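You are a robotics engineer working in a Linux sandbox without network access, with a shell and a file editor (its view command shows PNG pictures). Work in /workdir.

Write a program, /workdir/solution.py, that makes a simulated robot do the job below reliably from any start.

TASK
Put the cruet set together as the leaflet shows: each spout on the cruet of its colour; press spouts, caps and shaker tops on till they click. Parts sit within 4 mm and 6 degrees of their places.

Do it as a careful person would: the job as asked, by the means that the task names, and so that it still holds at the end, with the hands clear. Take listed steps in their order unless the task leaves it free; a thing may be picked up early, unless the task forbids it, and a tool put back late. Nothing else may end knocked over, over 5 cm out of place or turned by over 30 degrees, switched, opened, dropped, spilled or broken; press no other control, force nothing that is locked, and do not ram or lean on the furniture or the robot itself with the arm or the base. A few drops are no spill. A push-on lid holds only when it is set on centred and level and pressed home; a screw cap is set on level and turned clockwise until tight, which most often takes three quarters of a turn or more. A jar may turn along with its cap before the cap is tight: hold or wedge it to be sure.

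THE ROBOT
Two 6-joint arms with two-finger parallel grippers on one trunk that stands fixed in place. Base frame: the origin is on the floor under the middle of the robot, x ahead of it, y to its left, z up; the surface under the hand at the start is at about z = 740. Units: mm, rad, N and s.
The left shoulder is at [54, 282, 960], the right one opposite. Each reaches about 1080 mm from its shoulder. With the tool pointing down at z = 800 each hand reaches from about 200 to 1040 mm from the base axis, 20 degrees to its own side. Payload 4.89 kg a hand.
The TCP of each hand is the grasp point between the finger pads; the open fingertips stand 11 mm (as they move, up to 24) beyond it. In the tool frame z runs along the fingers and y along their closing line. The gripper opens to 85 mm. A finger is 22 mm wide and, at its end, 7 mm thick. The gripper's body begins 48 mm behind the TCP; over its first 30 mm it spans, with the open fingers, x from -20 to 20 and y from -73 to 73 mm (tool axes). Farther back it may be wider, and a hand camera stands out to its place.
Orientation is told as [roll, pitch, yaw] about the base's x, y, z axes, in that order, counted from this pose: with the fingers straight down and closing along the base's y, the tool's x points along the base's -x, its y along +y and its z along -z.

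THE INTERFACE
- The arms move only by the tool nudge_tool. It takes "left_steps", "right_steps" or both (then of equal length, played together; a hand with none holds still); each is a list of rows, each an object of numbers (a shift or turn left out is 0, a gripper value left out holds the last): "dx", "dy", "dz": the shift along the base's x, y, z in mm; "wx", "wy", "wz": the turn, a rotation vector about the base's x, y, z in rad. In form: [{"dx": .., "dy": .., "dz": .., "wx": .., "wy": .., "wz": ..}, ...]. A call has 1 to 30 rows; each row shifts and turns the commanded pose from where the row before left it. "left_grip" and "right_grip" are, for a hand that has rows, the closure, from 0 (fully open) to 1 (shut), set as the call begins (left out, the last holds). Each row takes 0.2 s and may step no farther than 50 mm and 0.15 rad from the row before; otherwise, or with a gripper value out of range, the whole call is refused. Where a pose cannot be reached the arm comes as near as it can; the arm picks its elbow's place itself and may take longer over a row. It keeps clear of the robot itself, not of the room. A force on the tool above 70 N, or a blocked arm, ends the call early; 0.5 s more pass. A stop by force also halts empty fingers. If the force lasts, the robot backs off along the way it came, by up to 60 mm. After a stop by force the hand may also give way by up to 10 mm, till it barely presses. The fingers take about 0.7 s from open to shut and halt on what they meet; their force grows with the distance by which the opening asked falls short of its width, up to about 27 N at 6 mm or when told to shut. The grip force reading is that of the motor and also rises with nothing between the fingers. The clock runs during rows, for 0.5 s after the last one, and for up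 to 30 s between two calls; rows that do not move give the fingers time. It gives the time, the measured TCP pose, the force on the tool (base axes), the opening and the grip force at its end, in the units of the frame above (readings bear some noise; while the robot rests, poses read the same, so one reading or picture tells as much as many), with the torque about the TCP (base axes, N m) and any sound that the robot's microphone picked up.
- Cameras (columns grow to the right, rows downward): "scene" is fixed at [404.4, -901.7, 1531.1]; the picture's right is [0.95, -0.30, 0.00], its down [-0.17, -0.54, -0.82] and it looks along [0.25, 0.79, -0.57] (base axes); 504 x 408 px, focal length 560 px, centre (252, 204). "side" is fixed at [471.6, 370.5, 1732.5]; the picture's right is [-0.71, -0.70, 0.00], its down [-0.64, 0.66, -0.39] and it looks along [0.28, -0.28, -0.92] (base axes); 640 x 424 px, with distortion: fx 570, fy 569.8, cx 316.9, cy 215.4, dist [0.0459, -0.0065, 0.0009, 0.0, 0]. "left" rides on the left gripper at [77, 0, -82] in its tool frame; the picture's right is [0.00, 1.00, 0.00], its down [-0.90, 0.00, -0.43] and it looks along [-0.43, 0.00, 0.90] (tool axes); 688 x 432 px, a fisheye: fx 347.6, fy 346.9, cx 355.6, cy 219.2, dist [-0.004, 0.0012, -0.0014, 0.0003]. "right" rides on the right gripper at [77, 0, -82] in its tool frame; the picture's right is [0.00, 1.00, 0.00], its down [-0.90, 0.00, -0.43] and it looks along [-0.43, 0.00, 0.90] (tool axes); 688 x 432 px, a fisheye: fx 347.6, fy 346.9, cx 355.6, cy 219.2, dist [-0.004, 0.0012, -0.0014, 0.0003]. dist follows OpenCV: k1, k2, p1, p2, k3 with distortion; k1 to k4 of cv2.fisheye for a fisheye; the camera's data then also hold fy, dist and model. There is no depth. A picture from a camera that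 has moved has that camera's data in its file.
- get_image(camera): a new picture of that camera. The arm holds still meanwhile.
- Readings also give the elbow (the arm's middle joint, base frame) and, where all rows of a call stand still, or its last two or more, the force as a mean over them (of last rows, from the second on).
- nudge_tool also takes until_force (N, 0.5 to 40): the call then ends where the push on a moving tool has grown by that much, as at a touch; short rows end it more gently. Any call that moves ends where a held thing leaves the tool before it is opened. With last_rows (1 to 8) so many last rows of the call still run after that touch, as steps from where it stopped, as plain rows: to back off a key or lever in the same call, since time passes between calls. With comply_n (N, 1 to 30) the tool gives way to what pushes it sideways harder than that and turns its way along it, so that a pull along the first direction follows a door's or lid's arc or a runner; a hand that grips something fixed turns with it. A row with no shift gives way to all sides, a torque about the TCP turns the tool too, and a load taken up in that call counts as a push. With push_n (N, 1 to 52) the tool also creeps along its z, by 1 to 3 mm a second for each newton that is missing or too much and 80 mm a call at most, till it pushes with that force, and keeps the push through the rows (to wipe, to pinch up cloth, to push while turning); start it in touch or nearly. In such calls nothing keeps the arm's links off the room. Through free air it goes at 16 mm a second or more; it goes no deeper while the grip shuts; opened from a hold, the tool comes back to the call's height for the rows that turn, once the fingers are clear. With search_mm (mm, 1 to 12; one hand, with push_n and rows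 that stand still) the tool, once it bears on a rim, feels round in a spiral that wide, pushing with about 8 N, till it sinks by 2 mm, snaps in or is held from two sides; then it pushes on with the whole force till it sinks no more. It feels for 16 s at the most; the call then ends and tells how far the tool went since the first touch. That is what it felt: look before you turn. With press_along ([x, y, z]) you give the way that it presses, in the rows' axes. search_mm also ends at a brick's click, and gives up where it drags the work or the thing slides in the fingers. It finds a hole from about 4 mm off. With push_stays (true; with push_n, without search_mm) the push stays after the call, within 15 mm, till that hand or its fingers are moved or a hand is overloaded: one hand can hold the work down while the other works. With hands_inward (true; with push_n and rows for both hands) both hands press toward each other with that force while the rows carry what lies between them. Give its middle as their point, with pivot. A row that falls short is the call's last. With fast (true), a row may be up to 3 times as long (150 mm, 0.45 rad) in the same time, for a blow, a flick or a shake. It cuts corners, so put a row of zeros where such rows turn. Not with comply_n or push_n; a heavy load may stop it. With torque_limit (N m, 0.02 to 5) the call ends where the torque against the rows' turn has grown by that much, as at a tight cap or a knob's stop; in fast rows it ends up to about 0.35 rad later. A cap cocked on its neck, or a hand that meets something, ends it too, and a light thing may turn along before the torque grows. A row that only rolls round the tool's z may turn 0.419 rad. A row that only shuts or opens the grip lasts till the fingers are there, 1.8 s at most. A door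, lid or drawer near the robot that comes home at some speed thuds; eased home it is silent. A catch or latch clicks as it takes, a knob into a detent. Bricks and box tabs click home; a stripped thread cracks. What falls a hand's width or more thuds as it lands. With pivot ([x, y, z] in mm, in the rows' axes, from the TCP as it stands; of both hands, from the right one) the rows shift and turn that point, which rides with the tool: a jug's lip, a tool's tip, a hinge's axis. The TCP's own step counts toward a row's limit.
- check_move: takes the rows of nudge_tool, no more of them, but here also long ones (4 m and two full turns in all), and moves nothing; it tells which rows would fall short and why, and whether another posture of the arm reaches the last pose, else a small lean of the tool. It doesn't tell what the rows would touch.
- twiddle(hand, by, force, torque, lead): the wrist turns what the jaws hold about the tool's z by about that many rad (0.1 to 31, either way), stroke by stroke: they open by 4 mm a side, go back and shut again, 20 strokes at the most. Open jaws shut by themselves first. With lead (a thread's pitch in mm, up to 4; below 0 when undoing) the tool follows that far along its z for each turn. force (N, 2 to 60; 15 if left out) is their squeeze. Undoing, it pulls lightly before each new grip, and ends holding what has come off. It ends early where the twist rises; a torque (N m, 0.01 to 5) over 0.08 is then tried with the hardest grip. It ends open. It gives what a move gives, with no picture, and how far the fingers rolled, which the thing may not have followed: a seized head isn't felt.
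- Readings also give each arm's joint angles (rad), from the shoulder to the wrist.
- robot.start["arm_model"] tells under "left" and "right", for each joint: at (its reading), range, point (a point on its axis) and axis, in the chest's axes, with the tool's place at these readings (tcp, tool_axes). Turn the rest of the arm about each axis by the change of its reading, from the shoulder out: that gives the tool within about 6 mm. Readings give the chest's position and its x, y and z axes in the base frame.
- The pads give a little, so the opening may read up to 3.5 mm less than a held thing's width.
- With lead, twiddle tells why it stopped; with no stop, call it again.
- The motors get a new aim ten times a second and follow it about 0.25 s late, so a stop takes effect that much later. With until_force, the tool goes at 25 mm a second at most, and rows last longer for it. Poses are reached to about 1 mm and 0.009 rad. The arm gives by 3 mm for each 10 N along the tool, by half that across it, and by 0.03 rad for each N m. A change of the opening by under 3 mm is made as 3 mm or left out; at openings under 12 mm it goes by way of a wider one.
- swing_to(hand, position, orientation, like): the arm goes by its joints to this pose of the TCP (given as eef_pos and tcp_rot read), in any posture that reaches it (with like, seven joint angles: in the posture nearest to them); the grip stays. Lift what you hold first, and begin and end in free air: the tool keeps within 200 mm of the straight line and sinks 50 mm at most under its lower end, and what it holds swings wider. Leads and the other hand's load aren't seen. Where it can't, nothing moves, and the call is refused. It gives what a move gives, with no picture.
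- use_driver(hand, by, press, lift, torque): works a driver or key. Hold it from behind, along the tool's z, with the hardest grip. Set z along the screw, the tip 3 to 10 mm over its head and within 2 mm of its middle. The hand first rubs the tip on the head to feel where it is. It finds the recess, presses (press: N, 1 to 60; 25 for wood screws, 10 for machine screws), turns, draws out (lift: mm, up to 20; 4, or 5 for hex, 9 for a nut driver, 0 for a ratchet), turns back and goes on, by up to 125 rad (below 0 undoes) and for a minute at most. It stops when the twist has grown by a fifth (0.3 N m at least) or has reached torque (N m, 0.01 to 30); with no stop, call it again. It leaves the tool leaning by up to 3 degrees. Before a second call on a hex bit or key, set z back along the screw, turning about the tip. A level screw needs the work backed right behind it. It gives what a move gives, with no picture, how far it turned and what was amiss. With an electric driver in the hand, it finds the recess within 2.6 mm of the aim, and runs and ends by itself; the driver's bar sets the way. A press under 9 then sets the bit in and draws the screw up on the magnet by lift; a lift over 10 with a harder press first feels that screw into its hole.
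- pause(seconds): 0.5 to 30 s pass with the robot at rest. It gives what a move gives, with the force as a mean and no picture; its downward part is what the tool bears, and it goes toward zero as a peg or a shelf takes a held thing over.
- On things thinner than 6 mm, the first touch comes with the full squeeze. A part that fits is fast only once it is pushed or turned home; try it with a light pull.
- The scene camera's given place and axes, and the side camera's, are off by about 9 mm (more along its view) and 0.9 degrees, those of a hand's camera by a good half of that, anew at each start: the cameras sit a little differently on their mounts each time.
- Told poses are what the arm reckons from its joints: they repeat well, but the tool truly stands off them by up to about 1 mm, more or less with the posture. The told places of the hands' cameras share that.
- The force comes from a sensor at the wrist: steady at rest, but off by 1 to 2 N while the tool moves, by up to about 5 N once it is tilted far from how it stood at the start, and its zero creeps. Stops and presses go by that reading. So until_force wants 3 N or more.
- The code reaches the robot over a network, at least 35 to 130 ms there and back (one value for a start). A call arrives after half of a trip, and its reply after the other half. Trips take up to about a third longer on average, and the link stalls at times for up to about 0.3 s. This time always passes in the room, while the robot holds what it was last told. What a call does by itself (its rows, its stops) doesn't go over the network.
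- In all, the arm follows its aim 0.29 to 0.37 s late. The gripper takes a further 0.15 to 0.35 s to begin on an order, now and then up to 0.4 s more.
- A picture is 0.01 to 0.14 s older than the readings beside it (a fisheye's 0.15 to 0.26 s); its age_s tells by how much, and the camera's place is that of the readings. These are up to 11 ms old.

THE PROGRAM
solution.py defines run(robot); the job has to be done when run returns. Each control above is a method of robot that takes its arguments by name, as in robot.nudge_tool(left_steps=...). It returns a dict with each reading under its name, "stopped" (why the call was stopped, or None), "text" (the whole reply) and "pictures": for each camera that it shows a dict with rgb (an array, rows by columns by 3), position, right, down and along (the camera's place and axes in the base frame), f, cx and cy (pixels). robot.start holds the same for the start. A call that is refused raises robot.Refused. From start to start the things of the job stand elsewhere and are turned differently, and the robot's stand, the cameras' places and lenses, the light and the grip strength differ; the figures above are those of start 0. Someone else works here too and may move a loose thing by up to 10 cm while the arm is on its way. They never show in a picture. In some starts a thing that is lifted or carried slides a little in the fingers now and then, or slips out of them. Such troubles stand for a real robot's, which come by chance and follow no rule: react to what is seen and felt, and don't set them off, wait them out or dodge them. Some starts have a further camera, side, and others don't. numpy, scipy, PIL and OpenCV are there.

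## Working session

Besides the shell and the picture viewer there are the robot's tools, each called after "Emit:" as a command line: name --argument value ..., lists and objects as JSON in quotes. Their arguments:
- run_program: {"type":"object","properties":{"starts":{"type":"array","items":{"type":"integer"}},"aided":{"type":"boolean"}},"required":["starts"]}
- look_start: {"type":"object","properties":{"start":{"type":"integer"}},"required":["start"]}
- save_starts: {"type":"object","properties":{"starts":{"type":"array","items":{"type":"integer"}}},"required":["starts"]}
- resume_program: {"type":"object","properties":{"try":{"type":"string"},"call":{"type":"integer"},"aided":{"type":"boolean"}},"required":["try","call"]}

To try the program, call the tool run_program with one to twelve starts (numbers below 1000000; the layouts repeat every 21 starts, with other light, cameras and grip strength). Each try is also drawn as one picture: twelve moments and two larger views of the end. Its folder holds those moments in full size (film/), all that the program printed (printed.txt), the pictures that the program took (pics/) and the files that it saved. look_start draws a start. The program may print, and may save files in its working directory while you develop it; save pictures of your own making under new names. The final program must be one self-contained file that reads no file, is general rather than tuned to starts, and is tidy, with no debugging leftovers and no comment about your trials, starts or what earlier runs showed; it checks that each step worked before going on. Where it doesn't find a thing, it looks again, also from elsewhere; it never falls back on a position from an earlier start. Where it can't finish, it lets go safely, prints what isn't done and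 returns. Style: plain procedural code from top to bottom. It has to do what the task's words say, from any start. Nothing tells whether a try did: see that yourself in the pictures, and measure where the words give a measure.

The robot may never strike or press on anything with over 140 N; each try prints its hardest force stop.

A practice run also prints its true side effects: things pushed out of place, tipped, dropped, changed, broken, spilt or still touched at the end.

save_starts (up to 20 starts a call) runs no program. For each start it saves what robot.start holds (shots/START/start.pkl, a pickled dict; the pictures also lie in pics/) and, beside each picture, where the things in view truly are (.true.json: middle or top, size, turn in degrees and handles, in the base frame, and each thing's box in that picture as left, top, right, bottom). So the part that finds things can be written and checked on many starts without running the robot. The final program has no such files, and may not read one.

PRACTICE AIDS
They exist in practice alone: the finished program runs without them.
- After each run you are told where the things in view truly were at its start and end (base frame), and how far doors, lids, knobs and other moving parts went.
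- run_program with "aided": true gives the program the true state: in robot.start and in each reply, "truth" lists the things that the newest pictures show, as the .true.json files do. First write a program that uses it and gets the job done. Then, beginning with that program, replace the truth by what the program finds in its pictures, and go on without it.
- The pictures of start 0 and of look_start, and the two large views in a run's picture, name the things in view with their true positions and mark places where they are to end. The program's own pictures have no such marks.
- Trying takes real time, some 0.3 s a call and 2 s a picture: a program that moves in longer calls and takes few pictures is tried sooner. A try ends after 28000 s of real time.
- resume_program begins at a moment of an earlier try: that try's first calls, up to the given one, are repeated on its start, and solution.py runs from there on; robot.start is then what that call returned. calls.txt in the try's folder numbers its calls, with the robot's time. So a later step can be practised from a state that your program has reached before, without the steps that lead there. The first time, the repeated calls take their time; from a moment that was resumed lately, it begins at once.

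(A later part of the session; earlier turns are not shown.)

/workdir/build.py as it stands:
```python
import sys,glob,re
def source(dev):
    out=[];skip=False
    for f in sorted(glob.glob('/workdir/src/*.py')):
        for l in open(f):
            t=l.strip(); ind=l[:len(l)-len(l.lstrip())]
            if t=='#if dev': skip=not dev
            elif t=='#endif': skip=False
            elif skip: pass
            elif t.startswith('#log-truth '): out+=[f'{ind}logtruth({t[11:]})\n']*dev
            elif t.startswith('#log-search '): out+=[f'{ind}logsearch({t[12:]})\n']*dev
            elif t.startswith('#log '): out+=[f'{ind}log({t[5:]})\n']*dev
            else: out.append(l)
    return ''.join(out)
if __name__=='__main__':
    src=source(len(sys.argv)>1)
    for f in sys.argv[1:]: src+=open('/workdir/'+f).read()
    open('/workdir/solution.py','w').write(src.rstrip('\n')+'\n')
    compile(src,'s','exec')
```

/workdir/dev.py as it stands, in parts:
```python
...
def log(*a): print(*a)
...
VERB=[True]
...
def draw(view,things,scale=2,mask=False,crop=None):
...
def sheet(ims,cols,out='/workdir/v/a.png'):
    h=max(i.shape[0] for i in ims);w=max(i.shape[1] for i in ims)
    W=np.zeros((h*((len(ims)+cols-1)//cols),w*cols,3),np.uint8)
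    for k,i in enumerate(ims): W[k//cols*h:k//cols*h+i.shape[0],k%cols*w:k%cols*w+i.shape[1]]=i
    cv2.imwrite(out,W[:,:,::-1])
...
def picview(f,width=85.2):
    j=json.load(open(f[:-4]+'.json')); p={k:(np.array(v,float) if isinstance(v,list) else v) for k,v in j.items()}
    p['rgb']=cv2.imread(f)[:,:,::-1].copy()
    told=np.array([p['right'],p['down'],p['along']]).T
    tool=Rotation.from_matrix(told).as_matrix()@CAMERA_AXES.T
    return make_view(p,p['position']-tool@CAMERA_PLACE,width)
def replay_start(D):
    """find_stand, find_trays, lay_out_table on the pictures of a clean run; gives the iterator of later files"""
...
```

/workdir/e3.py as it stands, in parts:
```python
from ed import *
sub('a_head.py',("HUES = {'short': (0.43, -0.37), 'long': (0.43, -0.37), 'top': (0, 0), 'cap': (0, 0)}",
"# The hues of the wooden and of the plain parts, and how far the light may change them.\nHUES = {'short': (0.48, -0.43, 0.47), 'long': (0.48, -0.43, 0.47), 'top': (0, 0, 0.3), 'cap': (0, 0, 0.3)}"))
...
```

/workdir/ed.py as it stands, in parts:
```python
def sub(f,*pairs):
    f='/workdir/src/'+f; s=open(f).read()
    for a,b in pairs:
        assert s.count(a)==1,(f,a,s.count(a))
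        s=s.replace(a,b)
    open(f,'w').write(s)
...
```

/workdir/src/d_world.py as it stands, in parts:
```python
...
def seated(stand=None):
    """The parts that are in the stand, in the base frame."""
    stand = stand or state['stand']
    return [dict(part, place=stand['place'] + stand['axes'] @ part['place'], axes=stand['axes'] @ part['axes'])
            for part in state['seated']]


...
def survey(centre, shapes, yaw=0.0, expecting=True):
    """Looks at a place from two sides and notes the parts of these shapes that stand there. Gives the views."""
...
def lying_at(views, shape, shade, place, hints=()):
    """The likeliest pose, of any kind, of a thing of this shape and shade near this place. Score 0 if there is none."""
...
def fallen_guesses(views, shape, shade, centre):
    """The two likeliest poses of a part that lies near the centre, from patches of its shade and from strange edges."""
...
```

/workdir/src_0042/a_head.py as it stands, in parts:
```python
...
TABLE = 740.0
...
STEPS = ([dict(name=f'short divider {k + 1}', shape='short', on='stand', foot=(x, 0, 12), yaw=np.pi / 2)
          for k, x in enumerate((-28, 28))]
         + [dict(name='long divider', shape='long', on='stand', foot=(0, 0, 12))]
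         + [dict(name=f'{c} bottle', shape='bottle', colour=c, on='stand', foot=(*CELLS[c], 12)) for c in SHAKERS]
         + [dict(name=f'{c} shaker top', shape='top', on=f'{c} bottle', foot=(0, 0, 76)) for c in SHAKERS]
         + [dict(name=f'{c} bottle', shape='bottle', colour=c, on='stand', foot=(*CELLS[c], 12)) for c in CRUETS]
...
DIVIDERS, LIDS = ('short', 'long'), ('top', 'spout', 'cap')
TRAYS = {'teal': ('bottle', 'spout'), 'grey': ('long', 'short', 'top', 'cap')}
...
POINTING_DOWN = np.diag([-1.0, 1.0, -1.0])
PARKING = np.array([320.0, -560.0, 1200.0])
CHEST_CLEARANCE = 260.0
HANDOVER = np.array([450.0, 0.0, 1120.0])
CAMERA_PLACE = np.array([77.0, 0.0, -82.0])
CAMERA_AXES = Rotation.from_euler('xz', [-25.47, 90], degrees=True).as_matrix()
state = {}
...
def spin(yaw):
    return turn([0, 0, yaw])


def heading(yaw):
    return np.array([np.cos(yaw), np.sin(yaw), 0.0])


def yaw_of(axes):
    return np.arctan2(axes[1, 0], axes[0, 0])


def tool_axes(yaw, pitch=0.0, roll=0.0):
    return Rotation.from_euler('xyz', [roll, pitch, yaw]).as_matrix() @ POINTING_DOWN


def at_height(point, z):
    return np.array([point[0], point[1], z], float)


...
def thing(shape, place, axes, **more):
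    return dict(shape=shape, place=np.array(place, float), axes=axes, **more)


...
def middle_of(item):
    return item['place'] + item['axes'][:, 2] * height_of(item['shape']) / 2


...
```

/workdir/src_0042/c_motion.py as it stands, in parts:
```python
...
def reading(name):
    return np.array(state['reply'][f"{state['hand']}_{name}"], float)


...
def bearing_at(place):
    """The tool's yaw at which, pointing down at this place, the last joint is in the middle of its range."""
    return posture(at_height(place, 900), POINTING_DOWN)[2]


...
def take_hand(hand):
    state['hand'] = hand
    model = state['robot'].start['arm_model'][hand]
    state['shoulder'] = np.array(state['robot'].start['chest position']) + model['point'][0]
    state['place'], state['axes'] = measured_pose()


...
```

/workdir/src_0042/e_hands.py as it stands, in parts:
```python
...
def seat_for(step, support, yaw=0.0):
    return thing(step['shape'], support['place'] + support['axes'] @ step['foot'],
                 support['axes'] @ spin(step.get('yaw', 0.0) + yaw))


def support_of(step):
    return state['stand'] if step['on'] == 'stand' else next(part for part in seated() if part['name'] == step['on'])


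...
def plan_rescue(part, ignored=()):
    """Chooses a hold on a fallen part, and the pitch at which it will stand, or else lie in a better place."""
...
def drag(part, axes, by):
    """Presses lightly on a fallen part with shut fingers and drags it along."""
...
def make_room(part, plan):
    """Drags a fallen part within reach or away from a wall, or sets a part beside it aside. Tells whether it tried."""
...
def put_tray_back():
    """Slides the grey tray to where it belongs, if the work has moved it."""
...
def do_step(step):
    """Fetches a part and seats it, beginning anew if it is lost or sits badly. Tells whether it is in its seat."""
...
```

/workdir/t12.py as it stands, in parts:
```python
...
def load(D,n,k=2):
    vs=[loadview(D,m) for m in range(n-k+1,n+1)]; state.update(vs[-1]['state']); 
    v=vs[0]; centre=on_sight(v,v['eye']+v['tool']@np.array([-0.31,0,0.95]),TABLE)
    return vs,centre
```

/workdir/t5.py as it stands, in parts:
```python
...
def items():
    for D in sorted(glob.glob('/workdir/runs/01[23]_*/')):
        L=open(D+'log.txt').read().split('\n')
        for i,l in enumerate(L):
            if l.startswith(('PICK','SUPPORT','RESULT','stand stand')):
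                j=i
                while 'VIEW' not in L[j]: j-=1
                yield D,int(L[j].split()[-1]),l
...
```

View /workdir/runs/042_start124/film.png

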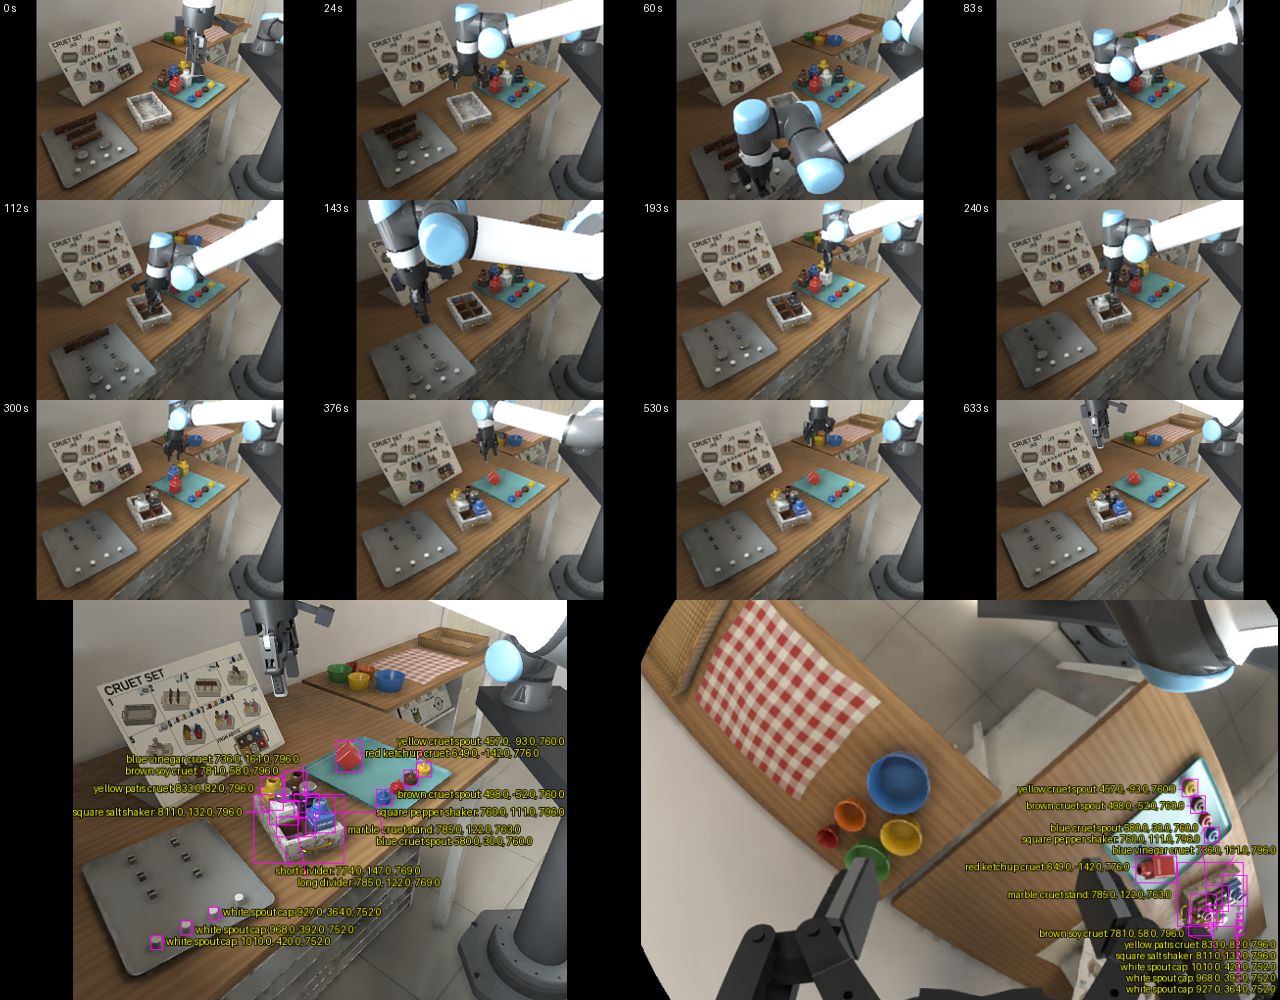

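```bash
cd /workdir && cat > t44.py <<'E'
from dev import *
import sys,time
D='runs/042_start124/'
VERB[0]=False
it=replay_start(D)
for name,shapes in TRAYS.items(): V=survey(state['trays'][name]['place'],shapes)
# seat the first 11 steps
st=state['stand']
if (st['place']+st['axes']@[-56,28,0])[1]>100: st['axes']=st['axes']@spin(np.pi)
for s in STEPS[:10]:
    sup=support_of(s); p=seat_for(s,sup)
    state['seated'].append(thing(s['shape'],(p['place']-st['place'])@st['axes'],st['axes'].T@p['axes'],name=s['name'],home=True))
state['loose']=[p for p in state['loose'] if p['shape'] in('spout','cap')]
pickle.dump({k:v for k,v in state.items()},open('s124.pkl','wb'))
P=lambda n: picview(D+f'pics/{n}_left.png')
VERB[0]=True
shade=state['shades'][('bottle','red')]; print(shade)
far=[P(249),P(251)]
gs=fallen_guesses(far,'bottle',shade,np.array([649.,-49,740]))
near=[P(253),P(255),P(258)]
print('NEAR')
p=lying_at(near,'bottle',shade,middle_of(gs[0]),gs[:1])
ims=[draw(v,gs[:1],3,crop=(np.array([649.,-142,776]),75)) for v in far]+[draw(v,gs[:1],2,crop=(np.array([649.,-142,776]),112)) for v in near]
sheet(ims,3)
E
python3 t44.py
```

```text
[ 1.01 -0.08 -0.13]
  fallen? bottle [649.54 -98.62 777.68] yaw -0.6 score 0.41 n 451 tilt 91 [ 1.01 -0.14 -0.1 ] True
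NEAR
  fallen? bottle [649.41 -98.7  775.67] yaw -2.6 score 0.35 n 741 tilt 89 [ 0.85 -0.07  0.01] True
```

View /workdir/v/a.png

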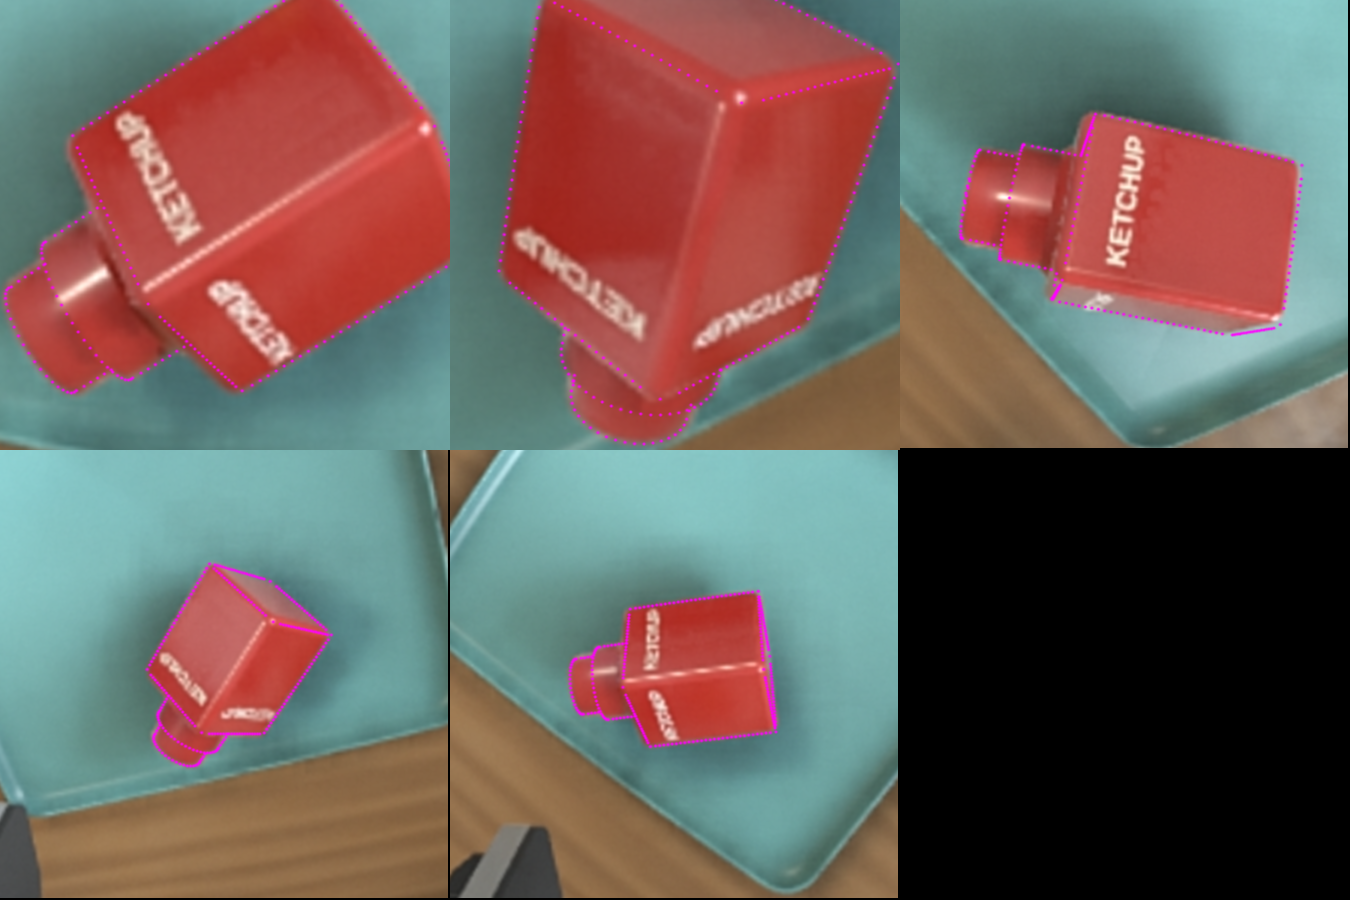

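```bash
cd /workdir && cat exp8.py; cat >> t44.py <<'E'
state['place'],state['axes']=np.array([600.,0,950]),POINTING_DOWN
pl=plan_rescue(p); print({k:v for k,v in pl.items() if k!='axes'}, pl['axes'][2])
E
python3 t44.py | tail -1; sed -n '/^def drag/,/^def change_to_faces/p;/^def stand_up/,/^# ---/p' src/e_hands.py
```

```text
CASES=['/workdir/runs/035_start%s.pkl'%s for s in('106/v053','107/v046','109/v076','110/v071')]
def run(robot):
    state.update(robot=robot,reply=robot.start)
    snaps=[_pk.load(open(p,'rb')) for p in CASES]
    d=min(snaps,key=lambda s:np.linalg.norm(s['tcp']-robot.start['left_eef_pos']))
    state.update(d['state']); take_hand('left')
    state['last seen']=at_height(reading('eef_pos'),TABLE)
    step=state['cur']; log('=====',step['name'])
    if not do_step(step): log('FAILED',step['name'])
    put_tray_back(); print(step['name'],'->',state['seated'][-1]['name'])
{'place': array([ 640.2 , -134.53,  784.76]), 'pitch': np.float64(0.07079632679489567), 'width': 46, 'wide': 56, 'room': np.float64(2.177093320582003), 'cost': np.float64(22.88166526885857)} [ 0.03  0.71 -0.7 ]
def drag(part, axes, by):
    """Presses lightly on a fallen part with shut fingers and drags it along."""
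    place = at_height(middle_of(part), rims_of(part)[:, 2].max()) - fingertip(0) * axes[:, 2]
    #log 'DRAG', by
    note_tray()
    if travel(place + 15 * UP, axes, clear_height(), **grip(0)) and not shift(-30 * UP, step=4, until_force=4):
        shift(by, step=3, push_n=4)
    shift(30 * UP)


def make_room(part, plan):
    """Drags a fallen part within reach or away from a wall, or sets a part beside it aside. Tells whether it tried."""
    middle, movable = middle_of(part), [other for other in state['loose'] if upright(other)]
    free = plan_rescue(part, movable)
    if free['cost'] == np.inf:
        drag(part, tool_axes(bearing_at(middle), -0.45), -50 * heading(bearing_at(middle)))
    elif free['cost'] + 1.5 < plan['cost']:
        points = hand_points(free['wide'])
        other = min(movable, key=lambda other: room_for(points, free['place'], free['axes'], [other]))
        hold = plan_grasp(other, dict(still_wanted(other['shape'])[0], on='stand', foot=(0, 0, 100)))
        #log 'ASIDE', show(other), hold
        if not hold:
            return False
        if pick_up(other, hold):
            set_down(hold['pitch'])
    elif part['shape'] in DIVIDERS and state['searches'] % 3:
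        across = heading(yaw_of(part['axes']) + np.pi / 2)
        drag(part, plan['axes'], 15 * max((across, -across), key=lambda way: min(
            distance_to(other, middle + np.outer(np.arange(15, 32), way)).min() for other in known(part))))
    else:
        return False
    return True


def change_to_faces():
def stand_up(part):
    """Takes a fallen part and sets it down on a free spot: upright, or turned as far as one hold allows."""
    plan = plan_rescue(part)
    cramped = plan['room'] < 0 and make_room(part, plan)
    forget(part)
    #log 'RESCUE', plan['cost'] < 99 and (plan['place'], angles_of(plan['place'], plan['axes']), {k: round(v, 2) for k, v in plan.items() if np.ndim(v) == 0})
    if cramped or plan['cost'] > 12:
        return
    place, axes = plan['place'], plan['axes']
    if travel(at_height(place, rims_of(part)[:, 2].max() + 45), axes, clear_height() + 40, **grip(plan['wide'])):
        move((place, axes), step=8, until_force=7)
        set_opening(0)
        if abs(opening() - plan['width']) < 5:
            offset = axes.T @ (part['place'] - measured_pose()[0])
            offset[1] -= (axes.T @ (middle_of(part) - measured_pose()[0]))[1]
            state['held'] = dict(part, place=offset, axes=axes.T @ part['axes'])
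        else:
            set_opening(plan['wide'])
    shift(30 * UP, step=10)
    if state['held'] and part['shape'] in DIVIDERS:
        change_to_faces()
    if state['held']:
        set_down(plan['pitch'])


# ---------------------------------------------------------------- putting parts in
```

```bash
cd /workdir && python3 - <<'E'
from ed import *
sub('e_hands.py',('''    """Drags a fallen part within reach or away from a wall, or sets a part beside it aside. Tells whether it tried."""''',
'''    """Drags a fallen part into reach, off a wall or off its edge, or sets a neighbour aside. Tells whether it tried."""'''),
("""    elif part['shape'] in DIVIDERS and state['searches'] % 3:
        across = heading(yaw_of(part['axes']) + np.pi / 2)
        drag(part, plan['axes'], 15 * max((across, -across), key=lambda way: min(
""","""    elif plan['cost'] > WORST_HOLD or (part['shape'] in DIVIDERS and state['searches'] % 3):
        length, axes = part['axes'][:, 2], tool_axes(bearing_at(middle))
        if part['shape'] in DIVIDERS:
            length, axes = part['axes'][:, 0], plan['axes']
        across = heading(np.arctan2(length[1], length[0]) + np.pi / 2)
        drag(part, axes, 15 * max((across, -across), key=lambda way: min(
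"""),
("    cramped = plan['room'] < 0 and make_room(part, plan)\n","    moved = (plan['room'] < 0 or plan['cost'] > WORST_HOLD) and make_room(part, plan)\n"),
("    if cramped or plan['cost'] > 12:","    if moved or plan['cost'] > WORST_HOLD:"))
sub('a_head.py',("CHEST_CLEARANCE = 260.0\n","CHEST_CLEARANCE = 260.0\nWORST_HOLD = 12.0\n"))
E
cat > exp11.py <<'E'

def run(robot):
    state.update(_pk.load(open('/workdir/s124.pkl','rb')))
    state.update(robot=robot,reply=robot.start); take_hand('left')
    state['last seen']=at_height(reading('eef_pos'),TABLE)
    step=STEPS[10]; log('=====',step['name'])
    if not do_step(step): log('FAILED',step['name'])
    put_tray_back(); print(step['name'],'->',state['seated'][-1]['name'])
E
python3 - <<'E'
import pickle,numpy as np
from dev import *
s=pickle.load(open('/workdir/s124.pkl','rb')); state.update(s); print(s.keys()); print([(p['name'],p['place']) for p in seated() if p['shape']=='bottle'])
E
python3 build.py hooks.py exp11.py
```

```text
dict_keys(['mount', 'held', 'clicked', 'stand', 'trays', 'loose', 'seated', 'shades', 'searches', 'hand', 'shoulder', 'table', 'easel'])
[('black bottle', array([758.78, 110.4 , 752.48])), ('white bottle', array([810.08, 132.86, 752.48])), ('brown bottle', array([781.24,  59.1 , 752.48])), ('blue bottle', array([736.32, 161.7 , 752.48])), ('yellow bottle', array([832.54,  81.57, 752.48]))]
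```

Emit:
resume_program --try "042_start124" --call 205 --aided false

```text
start 124: the program ran to its end; ended at 478 s after 48 calls; force stops 0; side effects: none; picture: runs/043_start124/film.png
truly, at the start (base frame, mm): marble cruet stand middle [785.0, 122.0, 763.0], turned 114.0 degrees; short divider middle [1009.0, 289.0, 761.0], turned -146.0 degrees; short divider middle [1040.0, 244.0, 761.0], turned -146.0 degrees; long divider middle [1071.0, 199.0, 761.0], turned -146.0 degrees; brown soy cruet middle [706.0, -106.0, 788.0], turned -135.0 degrees; blue vinegar cruet middle [649.0, -162.0, 788.0], turned -135.0 degrees; yellow patis cruet middle [593.0, -219.0, 788.0], turned -135.0 degrees; red ketchup cruet middle [649.0, -49.0, 788.0], turned -135.0 degrees; square salt shaker middle [593.0, -106.0, 788.0], turned -135.0 degrees; square pepper shaker middle [518.0, -148.0, 788.0], turned -89.0 degrees; brown cruet spout middle [498.0, -52.0, 760.0], turned -135.0 degrees; white spout cap middle [1010.0, 421.0, 752.0], turned -146.0 degrees; blue cruet spout middle [580.0, 30.0, 760.0], turned -135.0 degrees; white spout cap middle [969.0, 392.0, 752.0], turned -146.0 degrees; yellow cruet spout middle [457.0, -93.0, 760.0], turned -135.0 degrees; white spout cap middle [927.0, 364.0, 752.0], turned -146.0 degrees
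truly, at the end (base frame, mm): marble cruet stand middle [785.0, 122.0, 763.0], turned 114.0 degrees; short divider middle [796.0, 96.0, 769.0], turned -156.0 degrees; short divider middle [774.0, 147.0, 769.0], turned -156.0 degrees; long divider middle [785.0, 122.0, 769.0], turned -66.0 degrees; brown soy cruet middle [781.0, 58.0, 796.0], turned -157.0 degrees; blue vinegar cruet middle [736.0, 161.0, 796.0], turned -156.0 degrees; yellow patis cruet middle [833.0, 82.0, 796.0], turned -66.0 degrees; red ketchup cruet middle [788.0, 184.0, 796.0], turned 24.0 degrees; square salt shaker middle [811.0, 132.0, 796.0], turned -157.0 degrees; square pepper shaker middle [760.0, 111.0, 796.0], turned -66.0 degrees; brown cruet spout middle [498.0, -52.0, 760.0], turned -135.0 degrees; white spout cap middle [1010.0, 420.0, 752.0], turned -146.0 degrees; blue cruet spout middle [580.0, 30.0, 760.0], turned -135.0 degrees; white spout cap middle [968.0, 392.0, 752.0], turned -146.0 degrees; yellow cruet spout middle [457.0, -93.0, 760.0], turned -135.0 degrees; white spout cap middle [927.0, 364.0, 752.0], turned -146.0 degrees
red bottle -> red bottle
```

```bash
cd /workdir && python3 build.py && awk 'length>120 {print FILENAME": "FNR": "length}' solution.py; wc -l solution.py; python3 -c "import ast;ast.parse(open('solution.py').read())"; diff solution.py solution_0042.py
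```

```text
1742 solution.py
78d77
< WORST_HOLD = 12.0
1376c1375
<     """Drags a fallen part into reach, off a wall or off its edge, or sets a neighbour aside. Tells whether it tried."""
---
>     """Drags a fallen part within reach or away from a wall, or sets a part beside it aside. Tells whether it tried."""
1389,1394c1388,1390
<     elif plan['cost'] > WORST_HOLD or (part['shape'] in DIVIDERS and state['searches'] % 3):
<         length, axes = part['axes'][:, 2], tool_axes(bearing_at(middle))
<         if part['shape'] in DIVIDERS:
<             length, axes = part['axes'][:, 0], plan['axes']
<         across = heading(np.arctan2(length[1], length[0]) + np.pi / 2)
<         drag(part, axes, 15 * max((across, -across), key=lambda way: min(
---
>     elif part['shape'] in DIVIDERS and state['searches'] % 3:
>         across = heading(yaw_of(part['axes']) + np.pi / 2)
>         drag(part, plan['axes'], 15 * max((across, -across), key=lambda way: min(
1437c1433
<     moved = (plan['room'] < 0 or plan['cost'] > WORST_HOLD) and make_room(part, plan)
---
>     cramped = plan['room'] < 0 and make_room(part, plan)
1439c1435
<     if moved or plan['cost'] > WORST_HOLD:
---
>     if cramped or plan['cost'] > 12:
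```

```bash
cd /workdir; ls
```

```text
build.py
cases.pkl
dev.py
digest.py
drops.py
e1.py
e2.py
e3.py
ed.py
exp1.py
exp10.py
exp11.py
exp2.py
exp3.py
exp4.py
exp5.py
exp6.py
exp7.py
exp8.py
exp9.py
fine0.pkl
fine1.pkl
he0.npy
he6.npy
hooks.py
inhand.py
kin.py
lib0.py
meas.py
mk_cases.py
mont.py
o0.txt
o1.txt
o2.txt
pics
pressstat.py
reach.py
reach2.py
runs
s124.pkl
shots
solution.py
solution_0020.py
solution_0040.py
solution_0042.py
src
src_0013
src_0018
src_0020
src_0022
src_0026
src_0029
src_0034
src_0040
src_0042
start0
summ.py
t1.py
t10.py
t11.py
t12.py
t13.py
t14.py
t15.py
t16.py
t17.py
t18.py
t19.py
t2.py
t20.py
t21.py
t22.py
t23.py
t24.py
t25.py
t26.py
t27.py
t28.py
t29.py
t3.py
t30.py
t31.py
t32.py
t33.py
t34.py
t4.py
t40.py
t41.py
t42.py
t43.py
t44.py
t5.py
t6.py
t7.py
t8.py
t9.py
tr.py
tune.py
v
vis0.py
```

```bash
cd /workdir && cp solution.py solution_0044.py && cp -r src src_0044 && sed -n 1370,1460p solution.py
```

```text
    if travel(place + 15 * UP, axes, clear_height(), **grip(0)) and not shift(-30 * UP, step=4, until_force=4):
        shift(by, step=3, push_n=4)
    shift(30 * UP)


def make_room(part, plan):
    """Drags a fallen part into reach, off a wall or off its edge, or sets a neighbour aside. Tells whether it tried."""
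    middle, movable = middle_of(part), [other for other in state['loose'] if upright(other)]
    free = plan_rescue(part, movable)
    if free['cost'] == np.inf:
        drag(part, tool_axes(bearing_at(middle), -0.45), -50 * heading(bearing_at(middle)))
    elif free['cost'] + 1.5 < plan['cost']:
        points = hand_points(free['wide'])
        other = min(movable, key=lambda other: room_for(points, free['place'], free['axes'], [other]))
        hold = plan_grasp(other, dict(still_wanted(other['shape'])[0], on='stand', foot=(0, 0, 100)))
        if not hold:
            return False
        if pick_up(other, hold):
            set_down(hold['pitch'])
    elif plan['cost'] > WORST_HOLD or (part['shape'] in DIVIDERS and state['searches'] % 3):
        length, axes = part['axes'][:, 2], tool_axes(bearing_at(middle))
        if part['shape'] in DIVIDERS:
            length, axes = part['axes'][:, 0], plan['axes']
        across = heading(np.arctan2(length[1], length[0]) + np.pi / 2)
        drag(part, axes, 15 * max((across, -across), key=lambda way: min(
            distance_to(other, middle + np.outer(np.arange(15, 32), way)).min() for other in known(part))))
    else:
        return False
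    return True


def change_to_faces():
    """The right hand holds the divider by its end while the left one changes its hold from the edges to the faces."""
    held, first, second = state['held'], tool_axes(0, 0, np.pi / 4), tool_axes(np.pi / 2, -np.pi / 4)
    inward, top = second[:, 2], -second[:, 0]
    flat = max((first @ turn([0, -np.pi / 2, 0]) @ spin(yaw) for yaw in (0, np.pi)),
               key=lambda axes: -top @ axes @ held['axes'][2])
    travel(*tool_for(thing(held['shape'], HANDOVER - 17 * flat[:, 2], flat)), HANDOVER[2], still=3)
    state['held'] = None
    if opening() > 20:
        end = HANDOVER - (SOLIDS[held['shape']][0][2] - 22 + fingertip(6)) * inward
        axes = tool_axes(*np.sign(state['axes'][1, 0]) * np.array([-np.pi / 2, -np.pi / 4]))
        take_hand('right')
        move((end - 55 * inward, first), **grip(50))
        move((end, first), step=12, until_force=10)
        set_opening(0)
        if 3 < opening() < 12:
            take_hand('left')
            set_opening(55)
            move((HANDOVER + 85 * top, axes))
            take_hand('right')
            send([np.r_[0, 0, 0, Rotation.from_matrix(second @ first.T).as_rotvec() / 12]] * 12)
            take_hand('left')
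            move((HANDOVER + (4 + fingertip(6)) * top, axes), step=12, until_force=10, **grip(35))
            set_opening(0)
            take_hand('right')
        set_opening(opening() + 20)
        shift(-60 * inward)
        move((PARKING, tool_axes(0)))
        take_hand('left')
    by_faces = dict(held, place=np.array([0, 0, 21 + fingertip(6)]), axes=POINTING_DOWN)
    state['held'] = None if opening() < 3 else by_faces if opening() < 20 else held


def stand_up(part):
    """Takes a fallen part and sets it down on a free spot: upright, or turned as far as one hold allows."""
    plan = plan_rescue(part)
    moved = (plan['room'] < 0 or plan['cost'] > WORST_HOLD) and make_room(part, plan)
    forget(part)
    if moved or plan['cost'] > WORST_HOLD:
        return
    place, axes = plan['place'], plan['axes']
    if travel(at_height(place, rims_of(part)[:, 2].max() + 45), axes, clear_height() + 40, **grip(plan['wide'])):
        move((place, axes), step=8, until_force=7)
        set_opening(0)
        if abs(opening() - plan['width']) < 5:
            offset = axes.T @ (part['place'] - measured_pose()[0])
            offset[1] -= (axes.T @ (middle_of(part) - measured_pose()[0]))[1]
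            state['held'] = dict(part, place=offset, axes=axes.T @ part['axes'])
        else:
            set_opening(plan['wide'])
    shift(30 * UP, step=10)
    if state['held'] and part['shape'] in DIVIDERS:
        change_to_faces()
    if state['held']:
        set_down(plan['pitch'])


# ---------------------------------------------------------------- putting parts in

def press(force, lowest):
```

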